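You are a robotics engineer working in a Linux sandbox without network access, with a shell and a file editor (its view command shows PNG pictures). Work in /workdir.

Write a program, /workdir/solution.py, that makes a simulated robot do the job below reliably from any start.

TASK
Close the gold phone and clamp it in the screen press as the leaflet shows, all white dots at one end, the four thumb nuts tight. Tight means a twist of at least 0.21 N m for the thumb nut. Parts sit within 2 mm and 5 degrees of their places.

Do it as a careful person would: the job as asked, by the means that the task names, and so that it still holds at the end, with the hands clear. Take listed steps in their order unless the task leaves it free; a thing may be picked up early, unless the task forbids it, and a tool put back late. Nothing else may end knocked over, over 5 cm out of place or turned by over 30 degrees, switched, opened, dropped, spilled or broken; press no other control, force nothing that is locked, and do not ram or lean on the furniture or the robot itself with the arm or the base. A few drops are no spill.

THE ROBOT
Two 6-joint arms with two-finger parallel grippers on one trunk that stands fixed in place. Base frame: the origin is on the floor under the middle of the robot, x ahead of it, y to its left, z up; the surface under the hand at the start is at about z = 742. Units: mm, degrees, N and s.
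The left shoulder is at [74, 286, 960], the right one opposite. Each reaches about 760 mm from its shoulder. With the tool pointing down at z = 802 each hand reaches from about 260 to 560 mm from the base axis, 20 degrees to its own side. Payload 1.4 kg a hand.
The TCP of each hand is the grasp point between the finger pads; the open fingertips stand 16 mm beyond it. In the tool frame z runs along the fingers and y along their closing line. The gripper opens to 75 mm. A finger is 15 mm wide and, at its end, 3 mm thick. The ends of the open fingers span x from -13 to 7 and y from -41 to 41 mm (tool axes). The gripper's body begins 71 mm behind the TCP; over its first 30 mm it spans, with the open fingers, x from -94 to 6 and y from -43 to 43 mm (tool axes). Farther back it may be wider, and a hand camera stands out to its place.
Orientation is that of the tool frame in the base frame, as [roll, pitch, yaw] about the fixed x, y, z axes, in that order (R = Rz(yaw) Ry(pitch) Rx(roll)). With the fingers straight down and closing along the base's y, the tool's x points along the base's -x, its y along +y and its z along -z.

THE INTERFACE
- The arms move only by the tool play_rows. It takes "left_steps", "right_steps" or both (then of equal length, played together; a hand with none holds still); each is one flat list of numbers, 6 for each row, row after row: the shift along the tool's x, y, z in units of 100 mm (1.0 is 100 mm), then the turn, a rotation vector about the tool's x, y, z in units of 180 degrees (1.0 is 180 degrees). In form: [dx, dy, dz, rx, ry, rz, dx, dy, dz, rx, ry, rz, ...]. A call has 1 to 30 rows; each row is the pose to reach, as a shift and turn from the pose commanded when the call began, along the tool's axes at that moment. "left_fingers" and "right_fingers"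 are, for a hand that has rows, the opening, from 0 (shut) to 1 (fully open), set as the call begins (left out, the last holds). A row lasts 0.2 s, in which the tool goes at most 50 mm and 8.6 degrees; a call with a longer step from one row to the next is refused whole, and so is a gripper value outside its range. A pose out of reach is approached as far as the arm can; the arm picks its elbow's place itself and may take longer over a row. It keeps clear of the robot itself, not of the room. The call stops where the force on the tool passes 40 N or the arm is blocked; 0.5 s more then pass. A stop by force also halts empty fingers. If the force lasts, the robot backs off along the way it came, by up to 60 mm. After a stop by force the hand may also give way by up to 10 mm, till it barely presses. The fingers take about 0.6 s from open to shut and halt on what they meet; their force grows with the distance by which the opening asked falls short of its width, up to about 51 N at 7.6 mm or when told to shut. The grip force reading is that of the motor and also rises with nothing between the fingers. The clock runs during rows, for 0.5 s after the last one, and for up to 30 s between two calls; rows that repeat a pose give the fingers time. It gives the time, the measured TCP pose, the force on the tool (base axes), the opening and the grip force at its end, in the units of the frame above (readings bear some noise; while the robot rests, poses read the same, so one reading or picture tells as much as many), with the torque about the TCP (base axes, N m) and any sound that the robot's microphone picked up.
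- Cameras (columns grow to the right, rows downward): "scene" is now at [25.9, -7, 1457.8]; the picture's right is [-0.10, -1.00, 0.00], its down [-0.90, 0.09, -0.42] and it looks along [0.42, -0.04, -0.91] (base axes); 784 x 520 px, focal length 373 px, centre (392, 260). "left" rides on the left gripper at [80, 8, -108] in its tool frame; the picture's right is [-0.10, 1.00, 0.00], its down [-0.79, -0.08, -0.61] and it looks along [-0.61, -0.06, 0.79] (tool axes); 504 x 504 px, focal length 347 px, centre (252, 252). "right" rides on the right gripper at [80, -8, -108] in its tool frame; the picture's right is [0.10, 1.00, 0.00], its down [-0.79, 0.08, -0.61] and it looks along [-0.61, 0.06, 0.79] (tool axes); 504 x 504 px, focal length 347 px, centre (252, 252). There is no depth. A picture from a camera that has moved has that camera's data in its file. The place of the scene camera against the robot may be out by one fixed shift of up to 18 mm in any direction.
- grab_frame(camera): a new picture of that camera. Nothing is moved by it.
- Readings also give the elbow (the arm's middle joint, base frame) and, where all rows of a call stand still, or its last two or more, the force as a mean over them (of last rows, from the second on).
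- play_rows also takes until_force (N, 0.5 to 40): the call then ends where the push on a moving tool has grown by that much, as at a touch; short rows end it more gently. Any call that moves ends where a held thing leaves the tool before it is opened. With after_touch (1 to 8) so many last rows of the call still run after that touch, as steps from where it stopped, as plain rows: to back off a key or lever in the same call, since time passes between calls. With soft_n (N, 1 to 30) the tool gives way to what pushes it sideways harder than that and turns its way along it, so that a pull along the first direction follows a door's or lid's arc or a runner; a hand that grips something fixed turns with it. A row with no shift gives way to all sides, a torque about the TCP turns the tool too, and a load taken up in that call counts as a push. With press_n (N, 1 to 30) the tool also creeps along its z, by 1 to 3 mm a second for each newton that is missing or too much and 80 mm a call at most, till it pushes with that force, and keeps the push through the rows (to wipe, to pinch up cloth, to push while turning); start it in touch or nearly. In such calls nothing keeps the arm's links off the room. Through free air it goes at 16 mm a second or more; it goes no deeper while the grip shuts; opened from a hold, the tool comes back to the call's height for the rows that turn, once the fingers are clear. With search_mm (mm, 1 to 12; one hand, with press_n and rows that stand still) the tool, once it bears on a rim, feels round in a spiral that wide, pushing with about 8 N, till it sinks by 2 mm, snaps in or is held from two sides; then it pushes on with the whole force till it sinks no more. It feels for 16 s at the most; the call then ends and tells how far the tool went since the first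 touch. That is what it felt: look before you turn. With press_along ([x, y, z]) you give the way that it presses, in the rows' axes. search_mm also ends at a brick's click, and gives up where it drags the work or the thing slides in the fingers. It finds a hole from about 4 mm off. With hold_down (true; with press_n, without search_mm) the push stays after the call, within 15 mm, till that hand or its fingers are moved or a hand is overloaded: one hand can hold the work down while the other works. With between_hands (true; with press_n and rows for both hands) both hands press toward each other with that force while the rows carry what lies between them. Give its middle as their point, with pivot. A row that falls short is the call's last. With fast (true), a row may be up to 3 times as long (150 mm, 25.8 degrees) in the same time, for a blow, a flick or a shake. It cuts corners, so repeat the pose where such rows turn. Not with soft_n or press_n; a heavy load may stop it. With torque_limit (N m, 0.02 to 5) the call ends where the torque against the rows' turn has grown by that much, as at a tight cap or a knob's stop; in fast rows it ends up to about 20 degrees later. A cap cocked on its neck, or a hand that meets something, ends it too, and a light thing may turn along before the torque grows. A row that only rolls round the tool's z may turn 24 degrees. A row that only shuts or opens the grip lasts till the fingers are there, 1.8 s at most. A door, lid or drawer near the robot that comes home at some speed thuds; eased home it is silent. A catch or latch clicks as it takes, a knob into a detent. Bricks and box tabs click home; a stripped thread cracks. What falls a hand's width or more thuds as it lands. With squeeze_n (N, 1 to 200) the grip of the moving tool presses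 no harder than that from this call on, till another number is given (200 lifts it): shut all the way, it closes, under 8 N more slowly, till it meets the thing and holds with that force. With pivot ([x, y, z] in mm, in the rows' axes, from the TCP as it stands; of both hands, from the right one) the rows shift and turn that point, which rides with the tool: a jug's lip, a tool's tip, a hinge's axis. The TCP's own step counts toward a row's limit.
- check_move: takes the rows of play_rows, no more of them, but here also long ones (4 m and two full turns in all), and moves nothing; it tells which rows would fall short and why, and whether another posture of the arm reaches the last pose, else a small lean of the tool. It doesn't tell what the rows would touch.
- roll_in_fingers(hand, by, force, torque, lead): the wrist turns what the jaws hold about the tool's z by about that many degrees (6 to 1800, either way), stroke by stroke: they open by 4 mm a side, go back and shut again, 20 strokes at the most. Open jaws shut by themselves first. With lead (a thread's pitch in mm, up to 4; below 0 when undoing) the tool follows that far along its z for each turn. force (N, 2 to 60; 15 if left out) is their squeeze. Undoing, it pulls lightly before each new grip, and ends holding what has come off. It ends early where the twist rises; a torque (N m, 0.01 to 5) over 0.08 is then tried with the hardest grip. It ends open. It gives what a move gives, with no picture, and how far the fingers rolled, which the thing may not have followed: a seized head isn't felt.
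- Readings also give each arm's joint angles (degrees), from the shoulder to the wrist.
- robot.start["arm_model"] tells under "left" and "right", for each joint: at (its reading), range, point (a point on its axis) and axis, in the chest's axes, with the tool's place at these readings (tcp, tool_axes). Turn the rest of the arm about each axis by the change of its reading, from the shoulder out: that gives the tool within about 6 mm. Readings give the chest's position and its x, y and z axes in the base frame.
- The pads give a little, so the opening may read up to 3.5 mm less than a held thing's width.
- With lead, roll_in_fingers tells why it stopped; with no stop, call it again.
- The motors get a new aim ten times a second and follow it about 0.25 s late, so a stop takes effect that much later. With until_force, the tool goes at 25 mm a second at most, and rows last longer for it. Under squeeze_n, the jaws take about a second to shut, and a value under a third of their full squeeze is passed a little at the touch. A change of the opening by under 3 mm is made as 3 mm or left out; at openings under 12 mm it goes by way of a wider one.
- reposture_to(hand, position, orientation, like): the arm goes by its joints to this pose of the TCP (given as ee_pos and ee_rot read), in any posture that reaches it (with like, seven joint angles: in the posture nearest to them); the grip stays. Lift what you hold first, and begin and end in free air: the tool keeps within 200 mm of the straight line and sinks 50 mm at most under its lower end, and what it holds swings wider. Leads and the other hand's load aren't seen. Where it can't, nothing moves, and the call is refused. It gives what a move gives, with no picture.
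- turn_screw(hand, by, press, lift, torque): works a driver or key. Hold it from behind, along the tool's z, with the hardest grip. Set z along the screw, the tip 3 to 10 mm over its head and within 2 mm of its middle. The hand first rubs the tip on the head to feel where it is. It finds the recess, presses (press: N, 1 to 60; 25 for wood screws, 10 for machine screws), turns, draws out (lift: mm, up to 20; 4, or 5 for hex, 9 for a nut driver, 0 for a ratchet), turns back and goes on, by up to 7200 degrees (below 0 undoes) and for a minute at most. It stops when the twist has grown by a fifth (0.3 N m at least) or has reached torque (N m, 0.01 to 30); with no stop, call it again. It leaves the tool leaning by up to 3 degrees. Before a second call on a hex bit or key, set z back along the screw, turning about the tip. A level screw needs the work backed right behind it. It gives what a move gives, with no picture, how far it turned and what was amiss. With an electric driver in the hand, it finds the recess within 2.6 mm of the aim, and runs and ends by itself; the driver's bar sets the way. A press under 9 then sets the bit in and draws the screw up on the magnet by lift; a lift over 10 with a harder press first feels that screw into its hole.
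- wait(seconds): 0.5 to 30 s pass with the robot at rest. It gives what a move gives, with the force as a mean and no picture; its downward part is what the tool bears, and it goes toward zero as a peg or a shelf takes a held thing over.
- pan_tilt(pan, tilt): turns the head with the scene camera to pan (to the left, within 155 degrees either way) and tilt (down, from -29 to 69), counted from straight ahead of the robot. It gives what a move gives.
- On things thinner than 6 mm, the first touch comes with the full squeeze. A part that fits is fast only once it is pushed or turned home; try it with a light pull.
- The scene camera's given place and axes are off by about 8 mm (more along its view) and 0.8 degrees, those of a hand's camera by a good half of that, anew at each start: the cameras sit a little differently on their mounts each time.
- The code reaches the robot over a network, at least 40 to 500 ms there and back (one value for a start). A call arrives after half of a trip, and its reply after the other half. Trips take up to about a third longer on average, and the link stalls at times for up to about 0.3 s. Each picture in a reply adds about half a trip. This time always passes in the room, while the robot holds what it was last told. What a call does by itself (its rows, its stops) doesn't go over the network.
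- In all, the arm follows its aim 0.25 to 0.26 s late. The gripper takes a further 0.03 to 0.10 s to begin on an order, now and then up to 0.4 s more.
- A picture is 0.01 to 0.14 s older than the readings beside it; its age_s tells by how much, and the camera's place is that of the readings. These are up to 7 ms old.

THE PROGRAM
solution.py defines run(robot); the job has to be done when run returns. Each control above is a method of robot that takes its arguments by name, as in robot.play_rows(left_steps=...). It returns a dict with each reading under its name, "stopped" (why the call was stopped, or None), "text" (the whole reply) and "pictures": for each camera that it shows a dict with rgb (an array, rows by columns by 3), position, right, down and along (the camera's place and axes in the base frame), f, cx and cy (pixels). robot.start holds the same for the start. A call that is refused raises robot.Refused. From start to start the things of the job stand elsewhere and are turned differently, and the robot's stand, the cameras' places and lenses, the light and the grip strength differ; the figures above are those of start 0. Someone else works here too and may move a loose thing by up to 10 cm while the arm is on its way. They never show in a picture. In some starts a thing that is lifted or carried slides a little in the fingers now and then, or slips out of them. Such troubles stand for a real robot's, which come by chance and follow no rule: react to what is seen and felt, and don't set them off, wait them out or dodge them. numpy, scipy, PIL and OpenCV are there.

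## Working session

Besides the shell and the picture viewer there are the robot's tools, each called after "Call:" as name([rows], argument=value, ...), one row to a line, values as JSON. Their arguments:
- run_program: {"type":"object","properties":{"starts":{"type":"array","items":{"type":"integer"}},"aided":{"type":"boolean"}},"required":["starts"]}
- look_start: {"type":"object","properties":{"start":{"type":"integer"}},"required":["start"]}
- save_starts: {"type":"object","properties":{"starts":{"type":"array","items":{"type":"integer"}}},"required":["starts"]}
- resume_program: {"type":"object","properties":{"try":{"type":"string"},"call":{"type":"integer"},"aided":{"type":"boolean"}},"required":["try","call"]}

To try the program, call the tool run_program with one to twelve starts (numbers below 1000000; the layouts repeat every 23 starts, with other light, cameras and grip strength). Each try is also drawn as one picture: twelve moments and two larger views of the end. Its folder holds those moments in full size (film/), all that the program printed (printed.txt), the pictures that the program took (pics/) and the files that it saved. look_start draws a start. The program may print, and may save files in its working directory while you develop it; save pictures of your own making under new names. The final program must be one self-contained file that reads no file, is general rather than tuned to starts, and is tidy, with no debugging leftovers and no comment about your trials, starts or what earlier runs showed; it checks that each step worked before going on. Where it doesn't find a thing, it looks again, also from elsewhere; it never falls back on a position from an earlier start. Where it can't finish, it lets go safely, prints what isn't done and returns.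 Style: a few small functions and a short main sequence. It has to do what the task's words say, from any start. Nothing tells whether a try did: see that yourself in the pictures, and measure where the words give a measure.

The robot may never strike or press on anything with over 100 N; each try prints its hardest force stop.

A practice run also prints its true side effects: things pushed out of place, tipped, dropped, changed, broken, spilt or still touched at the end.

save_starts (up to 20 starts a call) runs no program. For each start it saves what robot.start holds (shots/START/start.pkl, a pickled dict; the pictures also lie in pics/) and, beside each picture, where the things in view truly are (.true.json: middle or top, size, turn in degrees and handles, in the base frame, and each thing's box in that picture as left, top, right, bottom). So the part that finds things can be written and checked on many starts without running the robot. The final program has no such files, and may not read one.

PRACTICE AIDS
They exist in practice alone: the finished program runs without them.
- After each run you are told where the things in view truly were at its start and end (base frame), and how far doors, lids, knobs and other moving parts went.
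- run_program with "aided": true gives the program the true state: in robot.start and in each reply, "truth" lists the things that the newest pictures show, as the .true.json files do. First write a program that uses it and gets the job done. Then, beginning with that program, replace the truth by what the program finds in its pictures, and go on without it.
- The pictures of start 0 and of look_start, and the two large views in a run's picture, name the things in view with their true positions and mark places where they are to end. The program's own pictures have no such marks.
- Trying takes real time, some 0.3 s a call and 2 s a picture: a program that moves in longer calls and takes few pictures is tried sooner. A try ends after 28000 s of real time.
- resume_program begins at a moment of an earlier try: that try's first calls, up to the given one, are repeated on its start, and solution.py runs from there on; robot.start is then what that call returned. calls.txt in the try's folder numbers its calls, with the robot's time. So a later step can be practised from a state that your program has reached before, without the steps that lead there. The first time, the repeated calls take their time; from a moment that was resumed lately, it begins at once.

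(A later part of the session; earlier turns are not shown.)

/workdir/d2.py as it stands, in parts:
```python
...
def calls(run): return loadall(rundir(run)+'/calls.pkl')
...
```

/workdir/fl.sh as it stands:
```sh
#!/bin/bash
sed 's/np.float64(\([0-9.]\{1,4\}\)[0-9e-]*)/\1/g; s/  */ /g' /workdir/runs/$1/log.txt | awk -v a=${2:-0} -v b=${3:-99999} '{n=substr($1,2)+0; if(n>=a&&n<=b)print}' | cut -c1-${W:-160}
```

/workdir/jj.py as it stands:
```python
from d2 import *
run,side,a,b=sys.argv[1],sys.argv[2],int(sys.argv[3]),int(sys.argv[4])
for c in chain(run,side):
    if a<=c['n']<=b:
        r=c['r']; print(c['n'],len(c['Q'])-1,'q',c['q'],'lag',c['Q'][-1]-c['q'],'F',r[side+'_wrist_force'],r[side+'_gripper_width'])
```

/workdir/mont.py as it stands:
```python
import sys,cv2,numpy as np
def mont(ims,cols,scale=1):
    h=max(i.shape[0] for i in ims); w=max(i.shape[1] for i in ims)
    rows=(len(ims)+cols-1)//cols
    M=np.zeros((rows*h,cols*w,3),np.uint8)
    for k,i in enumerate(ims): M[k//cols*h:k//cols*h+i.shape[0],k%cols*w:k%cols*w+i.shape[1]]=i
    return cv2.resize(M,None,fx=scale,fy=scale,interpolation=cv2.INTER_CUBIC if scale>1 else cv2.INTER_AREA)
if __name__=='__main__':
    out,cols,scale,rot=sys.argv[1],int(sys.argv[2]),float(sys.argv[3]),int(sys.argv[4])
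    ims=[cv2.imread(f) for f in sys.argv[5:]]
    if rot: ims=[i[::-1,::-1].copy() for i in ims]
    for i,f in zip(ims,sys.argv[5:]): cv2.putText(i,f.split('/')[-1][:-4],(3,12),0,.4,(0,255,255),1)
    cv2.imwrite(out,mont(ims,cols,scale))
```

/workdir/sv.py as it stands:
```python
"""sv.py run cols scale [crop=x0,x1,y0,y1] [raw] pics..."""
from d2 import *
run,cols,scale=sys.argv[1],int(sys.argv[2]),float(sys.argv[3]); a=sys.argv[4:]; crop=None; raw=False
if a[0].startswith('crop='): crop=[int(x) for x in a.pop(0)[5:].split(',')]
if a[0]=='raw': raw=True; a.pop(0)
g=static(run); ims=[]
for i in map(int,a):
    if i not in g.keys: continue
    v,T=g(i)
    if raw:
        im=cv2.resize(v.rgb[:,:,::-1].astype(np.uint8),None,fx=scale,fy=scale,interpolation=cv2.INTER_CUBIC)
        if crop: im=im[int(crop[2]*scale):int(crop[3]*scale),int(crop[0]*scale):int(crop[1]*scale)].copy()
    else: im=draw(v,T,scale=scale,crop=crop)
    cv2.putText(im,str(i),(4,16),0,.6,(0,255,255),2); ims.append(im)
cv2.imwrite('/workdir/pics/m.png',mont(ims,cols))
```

```bash
cd /workdir && ./fl.sh 023_start5 148 160 | grep -v "route"; python3 jj.py 023_start5 right 149 161 | cut -c1-150; python3 sv.py 023_start5 4 0.9 36 37 39 40
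```

```text
[148 218s] pic 35 robot:0.79/50 robot:0.78/51 base:0.90/195 phone:0.94/337
[148 218s] misfit phone [ 0.45 -0.24 0.51 0.15 -0.11 -0.06] 0.94
[148 218s] MARK phone
[148 218s] push board left 41.37 37.87 [ 25.03 -18.42 -1.99] [19.76 28.89 -0. ] -103.40 55.00 [-32. 80. 30. 13. 9. 58.] -0.12
[148 218s] push board right 40.02 37.87 [ 25.03 -18.42 -1.99] [19.76 28.89 -0. ] -103.40 55.00 [ 25. 69. 54. 4. 3. -47.] 0.00
[152 230s] pic 36 mat:0.69/10 robot:0.20/24 robot:0.03/20 base:0.94/18 scree:0.78/93 board:0.72/134
[154 232s] pic 37 mat:0.94/5 robot:0.24/17 robot:0.06/20 scree:0.87/74 board:0.72/117
[155 235s] steer [ 2.06 0.64 -0.99 0.27 -0.28 0.02]
[156 236s] steer [-0.04 -0.12 0.49 0.2 -0.1 0.03]
[156 236s] steer [-0.04 -0.12 -2.21 0.2 -0.1 0.03]
[157 237s] steer [-0.23 0.09 -1.42 0.21 -0.01 0.08]
[158 238s] steer [-0.23 0.29 -1.52 0.21 -0.01 0.08]
[159 239s] steer [ 0.17 -0.41 -0.51 0.2 -0.1 0.03]
[159 239s] pick miss [ 0.17 -0.41 0.19 0.2 -0.1 0.03]
150 1 q [ 29.68 -32.55 107.97  92.98   0.16  -0.21] lag [ 0.32  0.25  0.03 -0.47 -0.16  0.21] F [-0.9, 1.0, 0.6] 0.0
151 20 q [ 24.39  56.28  54.65  15.88   2.53 -46.69] lag [ 0.25  1.24 -1.26  0.88  0.28  0.1 ] F [-4.0, -2.9, 0.4] 0.0
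153 9 q [ 24.3   64.51  54.06   8.74   1.7  -44.78] lag [ 0.07  1.23 -1.22  1.09  0.19  0.31] F [-3.3, -2.5, 1.1] 0.0
155 7 q [ 24.17  68.5   53.28   6.12   1.29 -44.47] lag [-0.11  1.24 -1.05 -0.77 -0.47  0.25] F [-4.5, -2.2, 2.4] 0.0
156 3 q [ 24.16  69.18  52.37   6.15   1.3  -44.48] lag [-0.07  1.   -0.75 -0.25 -0.19  0.15] F [-4.5, -1.7, 1.4] 0.0
157 3 q [ 24.15  69.31  52.36   5.96   1.36 -44.48] lag [-0.07  1.09 -0.17 -0.47 -0.25  0.16] F [-1.8, -2.2, 1.3] 0.0
158 3 q [ 24.13  69.28  52.41   5.95   1.35 -44.49] lag [-0.05  1.2  -0.22 -0.2  -0.17  0.16] F [0.2, 0.0, 0.8] 0.0
159 3 q [ 24.2   69.41  52.33   5.97   1.33 -44.45] lag [-0.11  1.16 -0.1  -0.22 -0.46  0.11] F [-3.2, -1.5, 2.1] 0.0
160 9 q [ 25.66  76.44  36.51  13.4    2.39 -43.87] lag [-0.03 -0.6   1.03 -0.03 -0.3   0.12] F [6.4, 3.0, -1.5] 0.0
161 4 q [ 25.67  72.97  37.91  16.3    2.55 -43.81] lag [-0.03 -1.52  0.12  0.78 -0.19 -0.07] F [4.0, 2.8, -2.1] 0.0
```

View /workdir/pics/m.png

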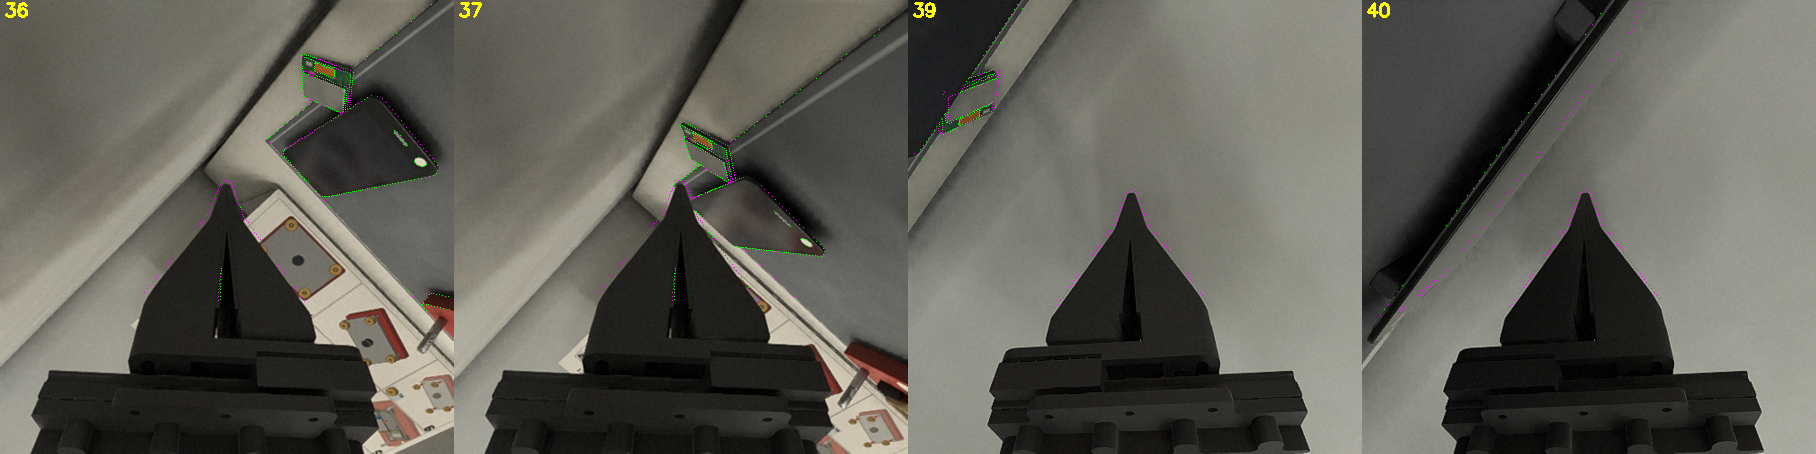

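```bash
cd /workdir && ./fl.sh 023_start6 279 389 | grep " pic " | cut -c1-130; python3 sv.py 023_start6 3 2.2 crop=110,390,40,290 75 76 78 79 87 88
```

```text
[279 563s] pic 66 robot:0.72/36 robot:0.93/41 base:0.95/131 plate:1.00/45 pad:0.83/98 phone:0.93/240 batte:0.74/87 nut:0.93/40 boa
[282 570s] pic 67 mat:0.93/12 robot:0.89/37 robot:0.81/42 base:1.00/15 scree:0.56/44 batte:0.80/172 nut:0.96/79 nut:0.96/43 nut:0.
[284 574s] pic 68 robot:0.72/37 robot:0.82/42 base:0.94/24 scree:0.66/23 batte:0.78/164 nut:0.97/79 nut:0.94/25 nut:0.96/24
[288 581s] pic 69 robot:0.54/32 robot:0.91/33 base:0.93/34 batte:0.72/143 nut:0.97/76
[291 590s] pic 70 mat:0.34/9 robot:0.93/35 robot:0.86/41 base:0.94/111 plate:0.94/113 phone:0.95/223 batte:0.60/144 board:0.94/152
[291 590s] pic 70 mat:0.99/9 robot:0.93/33 robot:0.86/40 base:0.95/109 plate:0.93/112 phone:0.95/223 batte:0.69/149 board:0.95/152
[293 594s] pic 71 robot:0.84/30 robot:0.68/29 base:0.90/119 plate:1.00/38 phone:0.88/245 batte:0.81/149 board:0.95/155
[299 603s] pic 72 robot:0.84/25 robot:0.65/30 base:0.89/118 plate:1.00/34 phone:0.87/246 batte:0.67/146 board:0.93/151
[303 609s] pic 73 robot:0.79/29 robot:0.61/29 base:0.90/119 plate:1.00/36 phone:0.87/242 batte:0.84/151 board:0.92/155
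[317 632s] pic 74 robot:0.79/26 robot:0.56/30 base:0.91/112 plate:1.00/34 phone:0.86/237 batte:0.83/151 board:0.86/155
[321 638s] pic 75 robot:0.76/27 robot:0.58/30 base:0.88/119 plate:1.00/35 phone:0.84/244 batte:0.84/151 board:0.86/155
[335 660s] pic 76 robot:0.78/26 robot:0.54/27 base:0.90/117 plate:1.00/33 phone:0.85/256 batte:0.74/152 board:0.86/155
[339 666s] pic 77 robot:0.76/28 robot:0.57/28 base:0.90/122 plate:1.00/35 phone:0.83/254 batte:0.81/152 board:0.85/155
[353 688s] pic 78 robot:0.74/26 robot:0.54/28 base:0.91/115 plate:1.00/33 phone:0.86/239 batte:0.76/153 board:0.84/155
[357 697s] pic 79 mat:1.00/7 robot:0.82/34 robot:0.42/32 base:0.93/36 pad:0.66/29 batte:0.83/149 nut:0.89/75
[359 700s] pic 80 mat:1.00/6 robot:0.85/32 robot:0.16/31 batte:0.73/149 nut:0.96/63
[364 708s] pic 81 mat:1.00/6 robot:0.86/32 robot:0.18/31 batte:0.65/149 nut:0.94/63
[364 708s] pic 81 mat:1.00/6 robot:0.87/31 robot:0.18/31 batte:0.74/149 nut:0.94/63
[366 710s] pic 82 mat:1.00/6 robot:0.87/31 robot:0.17/31 batte:0.73/149 nut:0.94/63
[372 719s] pic 83 mat:1.00/6 robot:0.87/31 robot:0.20/31 batte:0.75/149 nut:0.96/63
[374 722s] pic 84 mat:1.00/6 robot:0.87/31 robot:0.20/31 batte:0.74/149 nut:0.97/65
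[380 731s] pic 85 mat:0.75/6 robot:0.86/32 robot:0.16/32 batte:0.74/150 nut:0.96/63
[381 731s] pic 86 mat:1.00/6 robot:0.86/32 robot:0.17/32 batte:0.74/150 nut:0.97/63
[387 741s] pic 87 mat:1.00/6 robot:0.85/32 robot:0.13/31 batte:0.73/150 nut:0.91/62
```

View /workdir/pics/m.png

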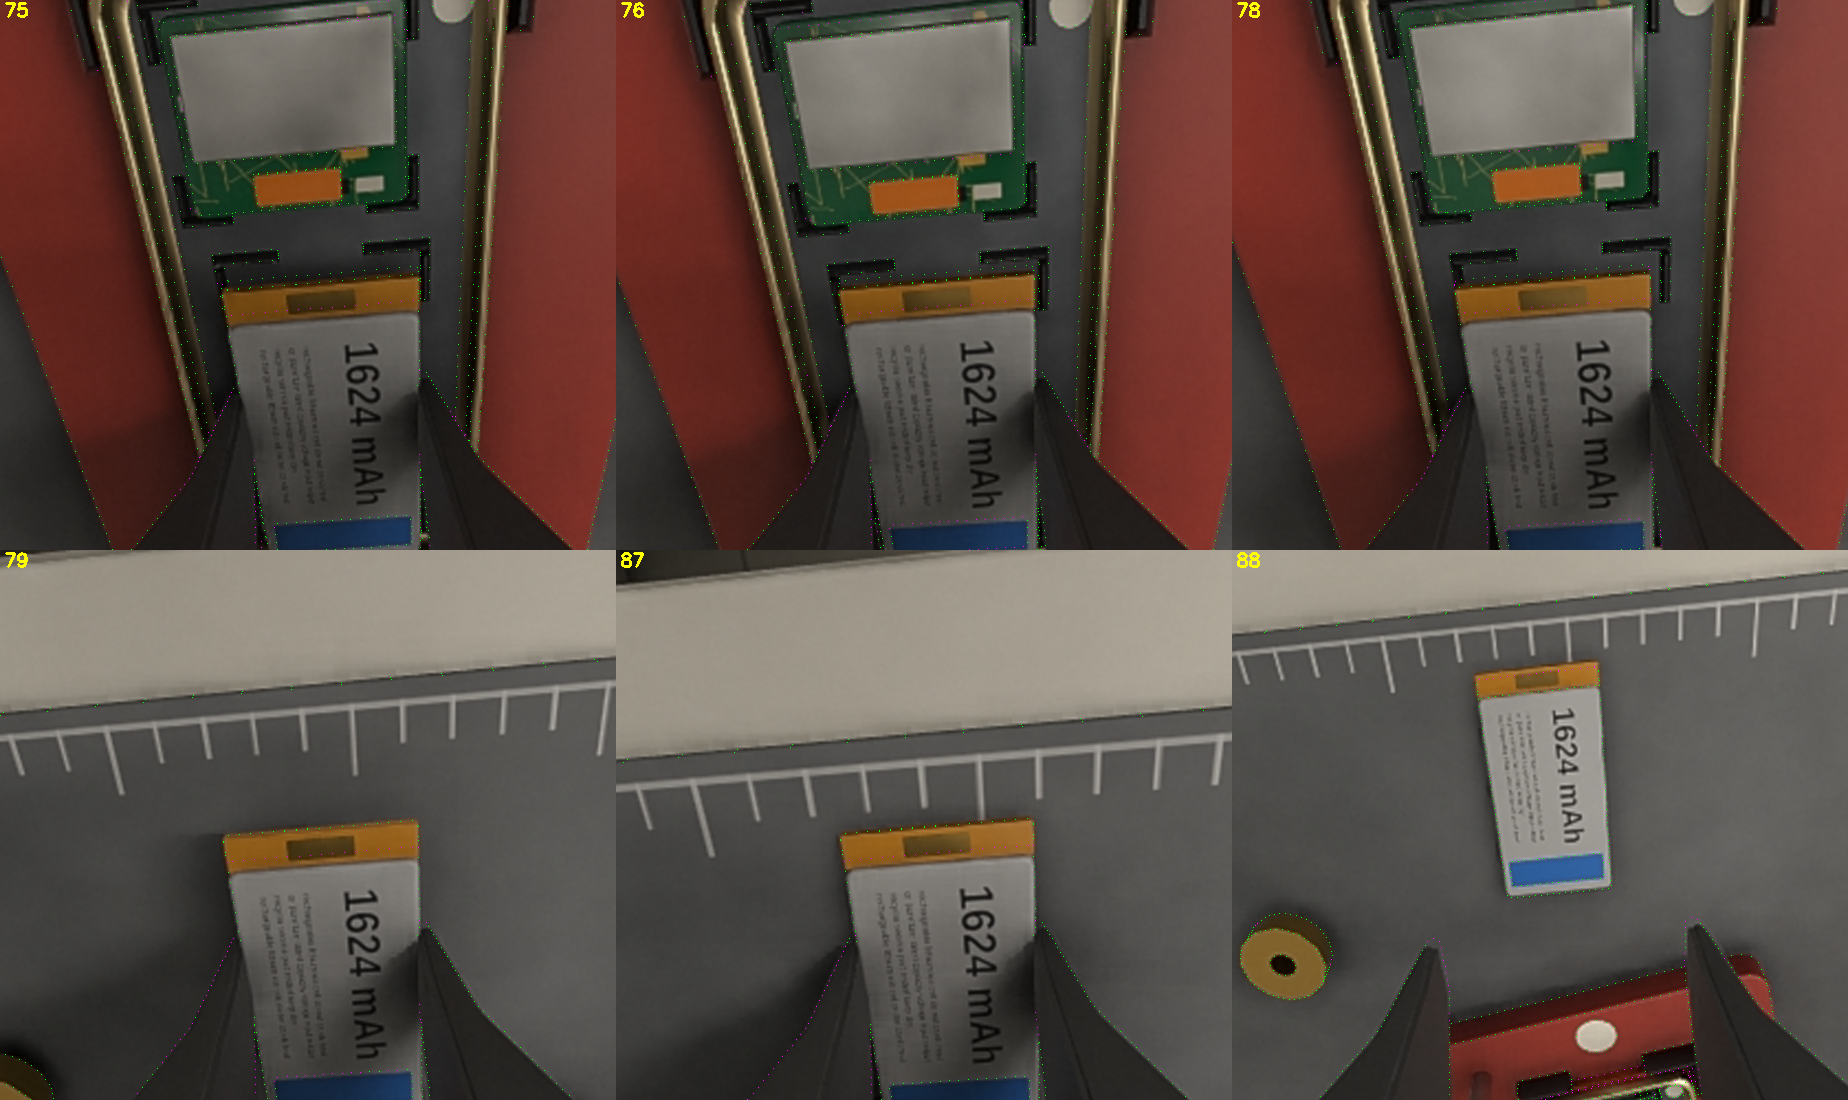

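```bash
cd /workdir && ./fl.sh 023_start6 291 318 | grep  "steer\|misfit" | cut -c1-100; python3 jj.py 023_start6 left 290 317 | cut -c1-125; python3 - <<'E'
from d2 import *
C=calls('023_start6')
for n in (288,291,293,299,303,317,335,353,364):
    print(n,[(t['centre'],t['yaw'],t['tilt'],t['foot_top_z']) for t in C[n][2]['truth'] if 'silver' in t['name'] or 'gold' in t['name']])
E
```

```text
[292 594s] steer [ 0.39 -0.68 0.47 -0.37 0.1 0.02]
[293 594s] steer [ 0.31 -1.11 -1.58 -0.25 0.5 0.01]
[294 596s] steer [-0.47 0.18 -0.45 0.23 0.66 -0.04]
[294 596s] steer [-0.48 0.17 -4.75 0.23 0.66 -0.04]
[295 598s] steer [-0.48 -0.02 -4.63 0.09 0.63 -0.05]
[296 600s] steer [-0.58 -0.13 -2.93 0.19 0.44 -0.06]
[297 601s] steer [-0.59 -0.43 -2.62 0.19 0.44 -0.06]
[298 603s] steer [-0.37 0.19 -0.91 0.14 0.35 -0.07]
[299 603s] misfit battery [ 1.28 -0.28 0.47 -0.1 -2.54 0.17] 0.67
[299 603s] steer [-0.55 -0.33 5.28 -2.04 1.51 -0.17]
[300 606s] steer [-0.09 -0.98 3.64 -1.5 1.26 -0.24]
[301 607s] steer [-0.08 0. 2.5 -1.22 1.31 -0.22]
[302 609s] steer [-0.2 -0.91 0.09 -1.25 1.44 -0.31]
[303 609s] steer [ 0.03 0.03 -1.42 -2.65 2.1 -0.27]
[304 612s] steer [-0.29 -0.41 -1.18 -2.07 2.05 -0.54]
[305 613s] steer [-0.28 -0.55 -0.54 -1.5 2.04 -0.21]
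[306 615s] steer [ 0.92 -0.04 1.69 -1.42 1.62 -0.22]
[307 617s] steer [-0.17 0.17 1.37 -1.55 1.95 -0.21]
[308 618s] steer [ 0.43 0.47 1.58 -1.52 1.82 -0.12]
[309 620s] steer [ 0.51 0.03 1.34 -1. 1.69 -0.3 ]
[310 622s] steer [ 0.51 -0.48 0.63 -1.03 1.84 -0.09]
[311 623s] steer [ 0.32 0.42 -3.87 -1.03 1.84 -0.09]
[312 625s] steer [-1.67 -0.56 -2.3 -1.27 2.37 -0.18]
[313 627s] steer [-1.37 -0.17 -2.4 -1.11 2.26 -0.08]
[314 628s] steer [-1.47 -0.17 -2.2 -1.11 2.26 -0.08]
[315 630s] steer [-1.77 0.24 -2.09 -1.16 2.17 -0.08]
[317 632s] misfit battery [ 2.28 -1.58 1.78 -0.65 -2.59 0.2 ] 0.83
[317 632s] steer [-2.07 -0.5 3.96 -1.77 2. -0.2 ]
[318 634s] steer [ 1.69 -0.83 2.64 -1.67 1.08 -0.23]
290 21 q [ -5.46  38.02  76.91  62.07  -8.55 -59.87] lag [ 0.03  0.77  0.3  -0.46 -0.16 -0.4 ] F [2.1, -0.4, 0.8] 33.2
292 7 q [ -4.19  42.14  78.07  58.2   -6.84 -59.52] lag [ 0.26  0.73  0.1  -0.25  0.85  0.21] F [-0.9, 1.2, 0.0] 33.2
294 3 q [ -4.17  42.3   78.12  57.8   -6.38 -59.57] lag [ 0.06  0.76  0.04 -0.22  0.68  0.2 ] F [-0.8, -1.1, 1.4] 33.2
295 3 q [ -4.2   42.33  78.08  57.85  -6.52 -59.6 ] lag [ 0.09  1.19  0.09 -0.69  0.37  0.18] F [-1.7, 0.0, 2.3] 33.2
296 3 q [ -4.13  42.7   77.88  57.86  -6.39 -59.55] lag [ 0.02  1.28  0.29 -0.94  0.11  0.1 ] F [-0.8, -0.6, 2.9] 33.2
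297 3 q [ -4.09  42.73  77.91  57.8   -6.39 -59.51] lag [-0.02  1.59  0.11 -1.02  0.11  0.06] F [-2.6, -0.7, 3.5] 33.2
298 3 q [ -4.2   42.96  77.93  57.65  -6.44 -59.62] lag [ 0.08  1.66  0.09 -0.98  0.59  0.17] F [-2.3, 0.5, 3.2] 33.2
300 3 q [ -3.89  42.87  77.73  58.12  -5.87 -59.41] lag [ 0.09 -1.    0.28  0.34  0.72  0.34] F [1.9, -0.7, -1.6] 33.2
301 3 q [ -3.91  42.72  77.75  58.19  -5.6  -59.43] lag [ 0.11 -1.23  0.12  0.66  0.74  0.16] F [3.8, -0.1, -0.7] 33.2
302 3 q [ -3.8   42.33  77.81  58.38  -5.63 -59.4 ] lag [-0.03 -1.12  0.06  0.7   0.27  0.13] F [2.0, -0.9, -0.8] 33.2
304 3 q [ -3.49  42.42  77.79  58.31  -5.05 -59.39] lag [ 0.2   0.65  0.08 -0.51  0.69  0.63] F [-1.3, 0.4, 0.3] 33.2
305 3 q [ -3.26  42.54  77.82  58.12  -4.45 -58.84] lag [ 0.16  0.72  0.05 -0.44  0.75  0.5 ] F [-1.2, -0.5, 0.5] 33.2
306 3 q [ -3.29  42.92  77.76  58.22  -4.35 -58.9 ] lag [ 0.12  0.43  0.12 -0.29  0.83  0.21] F [-1.6, -0.5, 1.0] 33.2
307 3 q [ -3.37  42.81  77.82  57.94  -4.51 -58.96] lag [ 0.17 -0.79  0.05  0.09  0.4   0.21] F [5.3, -0.3, -0.4] 33.2
308 3 q [ -3.41  42.85  77.82  58.03  -4.47 -58.91] lag [ 0.12 -0.97  0.05  0.5   0.2   0.09] F [0.5, -0.4, -0.7] 33.2
309 3 q [ -3.13  42.89  77.77  58.13  -3.94 -58.83] lag [ 0.15 -1.13  0.1   0.13  0.44  0.48] F [0.4, -1.1, -1.6] 33.2
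310 3 q [ -3.09  42.7   77.91  58.02  -3.97 -58.57] lag [ 0.04 -1.09 -0.04  0.24  0.27  0.37] F [2.1, -0.1, -1.5] 33.2
311 3 q [ -3.21  42.73  77.81  58.1   -3.97 -58.69] lag [ 0.16 -1.2   0.06  0.15  0.56  0.27] F [2.1, 0.0, -0.8] 33.2
312 3 q [ -3.16  42.82  77.98  57.32  -4.24 -58.72] lag [ 0.04  0.85 -0.11  0.03 -0.15  0.17] F [-1.7, -0.4, 1.9] 33.2
313 3 q [ -3.16  42.86  77.92  57.44  -4.07 -58.62] lag [ 0.03  1.11 -0.04  0.41  0.45  0.04] F [-2.2, 0.2, 2.2] 33.2
314 3 q [ -3.16  42.9   77.89  57.43  -4.07 -58.62] lag [ 0.03  1.39 -0.02  0.25  0.53  0.04] F [-1.4, -0.3, 3.9] 33.2
315 3 q [ -3.23  43.05  77.66  57.61  -4.12 -58.69] lag [0.1  1.52 0.21 0.34 0.67 0.12] F [-1.4, -0.1, 3.8] 33.2
316 3 q [ -3.18  43.22  77.38  57.93  -4.14 -58.66] lag [0.04 1.6  0.41 0.27 0.26 0.09] F [-3.1, 0.8, 4.4] 33.2
288 [([450.0, 239.0, 766.0], 57.0, 0, [763.0, 770.0]), ([518.0, 101.0, 744.0], -52.0, 0, [742.0, 746.0])]
291 [([450.0, 239.0, 766.0], 57.0, 0, [763.0, 770.0]), ([464.0, 254.0, 803.0], 56.0, 1, [801.0, 806.0])]
293 [([450.0, 239.0, 766.0], 57.0, 0, [763.0, 770.0]), ([462.0, 258.0, 771.0], 57.0, 2, [768.0, 775.0])]
299 [([450.0, 239.0, 766.0], 57.0, 0, [763.0, 770.0]), ([463.0, 258.0, 767.0], 57.0, 2, [764.0, 770.0])]
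303 [([450.0, 239.0, 766.0], 57.0, 0, [763.0, 770.0]), ([462.0, 257.0, 771.0], 57.0, 1, [768.0, 774.0])]
317 [([450.0, 239.0, 766.0], 57.0, 0, [763.0, 770.0]), ([464.0, 258.0, 768.0], 57.0, 1, [766.0, 771.0])]
335 [([450.0, 239.0, 766.0], 57.0, 0, [763.0, 770.0]), ([462.0, 257.0, 768.0], 57.0, 1, [765.0, 771.0])]
353 [([450.0, 239.0, 766.0], 57.0, 0, [763.0, 770.0]), ([464.0, 257.0, 768.0], 57.0, 1, [766.0, 771.0])]
364 [([450.0, 239.0, 766.0], 57.0, 0, [763.0, 770.0]), ([351.0, 108.0, 744.0], 45.0, 0, [742.0, 746.0])]
```

```bash
cd /workdir && ls && wc -l s/*.py
```

```text
G.json
ba.py
ba0.pkl
build.py
d2.py
dev.py
devhead.py
ed.py
errdata.py
fit.py
fl.sh
geo.py
jj.py
lg.sh
mont.py
pics
resume.txt
runs
s
s_v1
shots
solution.py
src
start0
sv.py
t1.py
t10.py
t11.py
t2.py
t3.py
t4.py
t5.py
t6.py
t7.py
t8.py
t9.py
tab.py
tr.py
x1.py
x2.py
x3.py
x4.py
x5.py
x6.py
  114 s/a_geometry.py
  118 s/b_shapes.py
   69 s/c_belief.py
  272 s/d_vision.py
  157 s/e_arm.py
  124 s/f_bench.py
  211 s/g_plan.py
   91 s/h_skills.py
  193 s/i_parts.py
  124 s/j_nuts.py
   53 s/z_main.py
 1526 total
```

```bash
cd /workdir && cat s/a_*.py s/b_*.py s/c_*.py
```

```text
"""Closes the gold phone and clamps it in the screen press.

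Shape models are matched to the pictures. One Kalman filter holds the places of the parts and the errors of
the arms and cameras, so that every picture improves both. Units: mm, degrees, N and N m.
"""
import itertools

import cv2
import numpy as np
from numpy.linalg import inv, norm
from scipy import fft
from scipy.linalg import block_diag
from scipy.ndimage import gaussian_filter1d, maximum_filter1d
from scipy.optimize import linprog
from scipy.spatial import ConvexHull
from scipy.spatial.transform import Rotation

X, Y, Z = 0, 1, 2
SURFACE = 742.0


class Trouble(Exception):
    """A step did not work out."""


# ---------------------------------------------------------------- poses, singly or in stacks

def shift(x=0.0, y=0.0, z=0.0):
    place = np.stack(np.broadcast_arrays(x, y, z), -1)
    pose = np.zeros(place.shape[:-1] + (4, 4)) + np.eye(4)
    pose[..., :3, 3] = place
    return pose


def turn(axis, degrees):
    angle, i, j = np.radians(degrees), (axis + 1) % 3, (axis + 2) % 3
    pose = np.zeros(angle.shape + (4, 4)) + np.eye(4)
    pose[..., i, i] = pose[..., j, j] = np.cos(angle)
    pose[..., j, i], pose[..., i, j] = np.sin(angle), -np.sin(angle)
    return pose


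def apply(pose, points):
    place = pose[:3, 3] if pose.ndim == 2 else pose[..., None, :3, 3]
    return np.asarray(points, float) @ pose[..., :3, :3].swapaxes(-1, -2) + place


def to_twist(pose):
    return np.r_[pose[:3, 3], np.degrees(Rotation.from_matrix(pose[:3, :3]).as_rotvec())]


def from_axes(axes, place):
    pose = shift(*place)
    pose[:3, :3] = axes
    return pose


def from_twist(twist):
    return from_axes(cv2.Rodrigues(np.radians(twist[3:]))[0], twist[:3])


def heading(pose):
    return np.degrees(np.arctan2(pose[1, 0], pose[0, 0]))


def tilt(pose):
    return np.degrees(np.arccos(min(1.0, pose[2, 2])))


def bearing_of(side, points):
    x, y, _ = np.moveaxis(points - np.array(SHOULDER[side]), -1, 0)
    return np.degrees(np.arctan2(y, x))


def levelled(pose, height):
    return shift(*pose[:2, 3], height) @ turn(Z, heading(pose))


def combinations(*choices):
    return np.array(list(itertools.product(*choices)), float).T


# ---------------------------------------------------------------- arm kinematics

SHOULDER = {"left": (60.0, 300.0, 960.0), "right": (60.0, -300.0, 960.0)}
CRANK, UPPER_ARM, FOREARM, WRIST, TOOL = 20.0, 264.0, 252.24, 74.0, (44.0, 0.0, 166.3)
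AXES = (Z, Y, Y, Y, X, Z)
JOINT_LOW = np.array([-135.0, -80.0, 20.0, -70.0, -84.0, -115.0])
JOINT_HIGH = np.array([135.0, 112.0, 155.0, 98.0, 84.0, 115.0])


def link_steps(side, joints, forearm=FOREARM):
    """The steps from frame to frame: shoulder, six joints, tool."""
    offsets = ((0, 0, 0), (CRANK, 0, 0), (0, 0, UPPER_ARM), (0, 0, forearm), (0, 0, WRIST), (0, 0, 0))
    moving = [shift(*offsets[k]) @ turn(AXES[k], joints[..., k]) for k in range(6)]
    return [shift(*SHOULDER[side]), *moving, shift(*TOOL)]


def tool_pose(side, joints):
    return list(itertools.accumulate(link_steps(side, joints), np.matmul))[-1]


def joints_for(side, pose, least_bend=0.0):
    """Joint angles for a tool pose; where the arm is too short, it points at it."""
    x, y, z = np.moveaxis(pose[..., :3, 3] - pose[..., :3, :3] @ TOOL - SHOULDER[side], -1, 0)
    bearing = np.arctan2(y, x)
    hand = turn(Z, -np.degrees(bearing)) @ pose
    pitch = np.arctan2(hand[..., 0, 2], hand[..., 2, 2]) % (2 * np.pi)
    out, up = np.hypot(x, y) - CRANK - WRIST * np.sin(pitch), z - WRIST * np.cos(pitch)
    bend = np.arccos(np.clip((out ** 2 + up ** 2 - UPPER_ARM ** 2 - FOREARM ** 2) / (2 * UPPER_ARM * FOREARM), -1, 1))
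    bend = np.maximum(bend, np.radians(least_bend))
    rise = np.arctan2(out, up) - np.arctan2(FOREARM * np.sin(bend), UPPER_ARM + FOREARM * np.cos(bend))
    swing, roll = -np.arcsin(np.clip(hand[..., 1, 2], -1, 1)), np.arctan2(hand[..., 1, 0], hand[..., 1, 1])
    return np.degrees(np.stack([bearing, rise, bend, pitch - rise - bend, swing, roll], -1))


# ---------------------------------------------------------------- shapes

class Solid:
    """A convex body of one colour. Upright faces are darker by `shade`; `trust` weighs its edges."""

    def __init__(self, corners, colour, shade=0.65, trust=1.0):
        self.corners, self.trust = np.array(corners, float), trust
        hull = ConvexHull(self.corners)
        self.planes, face = np.unique(hull.equations.round(6) + 0.0, axis=0, return_inverse=True)
        face, normals = face.ravel(), self.planes[:, :3]
        self.colours = np.outer(shade + (1 - shade) * np.abs(normals[:, 2]), colour)
        self.edges = [(*self.corners[np.delete(hull.simplices[i], k)], normals[face[i]], normals[face[j]])
                      for i, near in enumerate(hull.neighbors) for k, j in enumerate(near) if face[i] < face[j]]

    def samples(self, spacing):
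        """Rows of point, edge direction, the two face normals and weight."""
        printed = np.ptp(self.corners[:, 2]) < 0.25
        for a, b, one, other in self.edges:
            length = norm(b - a)
            if self.trust and length > 0.3 and not (printed and max(one[2], other[2]) < 0.9):
                count, weight = max(1, round(length / spacing)), self.trust * min(1, length / spacing)
                for k in range(count):
                    yield [*(a + (b - a) * (k + 0.5) / count), *((b - a) / length), *one, *other, weight]


class Shape:
    """Solids that move as one: the main body, the mark that tells its ends apart, and the rest."""

    def __init__(self, spacing, *solids):
        self.solids = solids
        self.samples = np.array([row for solid in solids for row in solid.samples(spacing)]).reshape(-1, 13)
        self.half, self.face = solids[0].corners.max(0)[:2], solids[0].corners[:, 2].max()
        self.top = max(solid.corners[:, 2].max() for solid in solids)

    def grid(self, along, across, height):
        """Points spread over its outline."""
        return combinations(np.linspace(-1, 1, along), np.linspace(-1, 1, across), (1,)).T * (*self.half, height)


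def prism(outline, low, high, colour, **look):
    return Solid([(x, y, z) for x, y in outline for z in (low, high)], colour, **look)


def box(x0, x1, y0, y1):
    return np.array([(x0, y0), (x1, y0), (x1, y1), (x0, y1)], float)


def disc(x, y, radius, step=30):
    angle = np.radians(np.arange(0, 360, step))
    return np.stack([x + radius * np.cos(angle), y + radius * np.sin(angle)], 1)


def rounded(length, width, radius):
    angle = np.radians([90 * corner + 30 * k for corner in range(4) for k in range(4)])
    middles = np.repeat(CORNERS, 4, 0) * (np.array([length, width]) / 2 - radius)
    return middles + radius * np.stack([np.cos(angle), np.sin(angle)], 1)


def rim(outer, inner, low, high, colour, **look):
    return [prism([outer[k - 1], outer[k], inner[k], inner[k - 1]], low, high, colour, **look)
            for k in range(len(outer))]


def corner_guides(middle, half, leg, thick, low, high):
    x, y = half
    legs = box(x, x + thick, y - leg, y + thick), box(x - leg, x, y, y + thick)
    return [prism(one * corner + middle, low, high, BLACK, shade=0.9) for corner in CORNERS for one in legs]


def finger(side):
    tip = [(x, y, 16) for x in (7, -5) for y in (0, 2)]
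    knee = [(6.5, 0, -11), (6.5, 7.3, -11), (-25, 0.8, -11), (-25, 7, -11)]
    root = [(6.5, 3, -61), (6.5, 24, -61), (6.5, 24, -52), (-70, 3, -45), (-70, 24, -45), (-70, 3, -61)]
    return Shape(1.5, Solid(np.array(tip + knee) * (1, side, 1), CHARCOAL, shade=1),
                 Solid(np.array(knee + root) * (1, side, 1), CHARCOAL, shade=1, trust=0.3))


BLACK, CHARCOAL, WHITE, STEEL = (30, 30, 30), (45, 45, 45), (220, 218, 210), (170, 170, 170)
CORNERS = np.array([(1, 1), (-1, 1), (-1, -1), (1, -1)])
STUDS, STUD_TOP, GUIDE_TOP, RAIL_HEIGHT = CORNERS * (72.0, 45.0), 55.0, 24.0, 7.0
BOARD_POCKET, BATTERY_POCKET = (-39.0, -3.0), (20.0, 0.0)
SHAPES = {
    "mat": Shape(10, prism(box(-175, 175, -277.5, 277.5), -2, 0, (105, 105, 105), shade=0.8, trust=0.3),
                 prism(box(-205, 440, -308, 295), -30, -2, WHITE, trust=0)),
    "base": Shape(3, prism(rounded(179.7, 121.5, 7.4), 3, 16, (165, 55, 50)),
                  prism(disc(-79, 0, 7.4), 16, 16.2, WHITE),
                  *corner_guides((0, 0), (62.9, 29.8), 16, 3.4, 16, GUIDE_TOP),
                  *[prism(disc(*stud, 4), 16, 36, (140, 90, 85), shade=0.8, trust=0) for stud in STUDS],
                  *[prism(disc(*stud, 4), 36, STUD_TOP, STEEL, shade=0.8, trust=0.6) for stud in STUDS]),
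    "plate": Shape(3, prism(box(-84, 84, -56, 56), 0, 5, (190, 190, 195), shade=0.55),
                   prism(disc(0, 0, 14), 12, 27, CHARCOAL),
                   *[prism(disc(*stud, 5), 5, 5.1, CHARCOAL) for stud in STUDS]),
    "pad": Shape(2.5, prism(rounded(123.8, 57.7, 6.4), 0, 5, (235, 95, 45), shade=0.75)),
    "screen": Shape(2.5, prism(rounded(123.8, 57.7, 6.4), 1.2, 3, (42, 42, 42), shade=0.9, trust=0.6),
                    prism(disc(-56, 18, 3.3), 3, 3.1, WHITE, trust=3),
                    prism(box(-57, -55.1, -5.6, 5.6), 3, 3.1, (150, 150, 150), trust=2)),
    "phone": Shape(2.5, prism(rounded(123.5, 57.5, 7), 1, 1.1, (150, 125, 85), trust=0),
                   prism(disc(-52, 22, 3), 1.3, 1.5, WHITE),
                   *rim(rounded(124, 58, 7), rounded(120.4, 54.4, 5.2), 1.2, 6.4, (200, 170, 115), shade=0.42, trust=0.6),
                   prism(rounded(116, 49.7, 3), 1.1, 1.3, (85, 85, 87), trust=0.3),
                   *corner_guides(BOARD_POCKET, (15.5, 18.5), 7, 1.6, 1.3, 2.2),
                   *corner_guides(BATTERY_POCKET, (34.6, 17.5), 10, 1.6, 1.3, 2.2)),
    "battery": Shape(2, prism(box(-33.8, 33.8, -16.9, 16.9), 0.7, 4, (175, 175, 178)),
                     prism(box(21, 29.7, -14.8, 14.8), 4, 4.1, (60, 120, 205)),
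                     prism(box(-33.8, -29, -16.9, 16.9), 4, 4.1, (205, 135, 55))),
    "nut": Shape(1.5, prism(disc(0, 0, 13.9, 15), 5, 15, (170, 130, 55), shade=0.6),
                 prism(disc(0, 0, 4.3), 15, 15.1, (30, 22, 10), trust=0.7)),
    "board": Shape(1.5, prism(box(-14.6, 14.6, -17.8, 17.8), 0, 2.2, (35, 85, 50)),
                   prism(box(8.3, 13.8, -7.1, 7.1), 2.2, 2.7, (200, 110, 45)),
                   prism(box(-12.9, 5.2, -16.3, 16.3), 2.2, 4, (140, 140, 138))),
    "rails": Shape(3, *[prism(box(x - 3, x + 3, -25, 25), 0, RAIL_HEIGHT, CHARCOAL, trust=0) for x in (40, -40)]),
}
SYMMETRY = {"pad": 180, "plate": 180, "nut": 8}
FINGERS = {side: finger(side) for side in (1, -1)}
PALM = Shape(1, prism(box(-94, 9, -90, 90), -100, -55, CHARCOAL, trust=0))
DECK = Shape(1, prism(box(-200, 178, -455, 455), 870, 895, CHARCOAL, trust=0))


# ---------------------------------------------------------------- belief

class Node:
    """A frame that hangs on a parent frame; `error` is what the pictures have taught about it."""

    def __init__(self, belief, parent, local, sigma, shape=None, kind="robot"):
        self.belief, self.shape, self.kind = belief, shape, kind
        self.rows = slice(len(belief.cov), len(belief.cov) + 6)
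        belief.nodes.append(self)
        belief.cov = np.pad(belief.cov, (0, 6))
        self.seen = self.match = 0.0
        self.hang(parent, local, sigma)

    @property
    def pose(self):
        own = self.local @ self.error
        return self.parent.pose @ own if self.parent else own

    def rests_on(self, other):
        return bool(self.parent) and (self.parent is other or self.parent.rests_on(other))

    def hang(self, parent, local, sigma):
        self.parent, self.local, self.error = parent, local, np.eye(4)
        self.forget(1.0, sigma)

    def hand_over(self, parent, sigma):
        self.hang(parent, inv(parent.pose) @ self.pose, sigma)

    def forget(self, share, sigma):
        """Lets a share of what was learnt fade back to zero, give or take `sigma`."""
        kept = np.sqrt(1 - share)
        self.error = from_twist(kept * to_twist(self.error))
        self.belief.cov[self.rows] *= kept
        self.belief.cov[:, self.rows] *= kept
        self.doubt(np.sqrt(share) * np.array(sigma))

    def doubt(self, sigma):
        self.belief.cov[self.rows, self.rows] += np.diag(np.square(sigma))

    def jacobian(self, frame):
        """How all errors move this node, as a twist in `frame`."""
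        result, back, node = np.zeros((6, len(self.belief.cov))), inv(frame), self
        while node:
            pose = back @ node.pose
            result[:, node.rows] = np.kron(np.eye(2), pose[:3, :3])
            result[:3, node.rows][:, 3:] = np.radians(np.cross(pose[:3, 3], pose[:3, :3].T).T)
            node = node.parent
        return result


class Belief:
    """All frames and the joint covariance of their errors."""

    def __init__(self):
        self.nodes, self.cov = [], np.zeros((0, 0))

    def save(self):
        return self.cov.copy(), [dict(vars(node)) for node in self.nodes]

    def restore(self, saved):
        self.cov = saved[0].copy()
        for node, state in zip(self.nodes, saved[1]):
            vars(node).update(state)

    def nudge(self, change):
        for node in self.nodes:
            node.error = node.error @ from_twist(change[node.rows])
```

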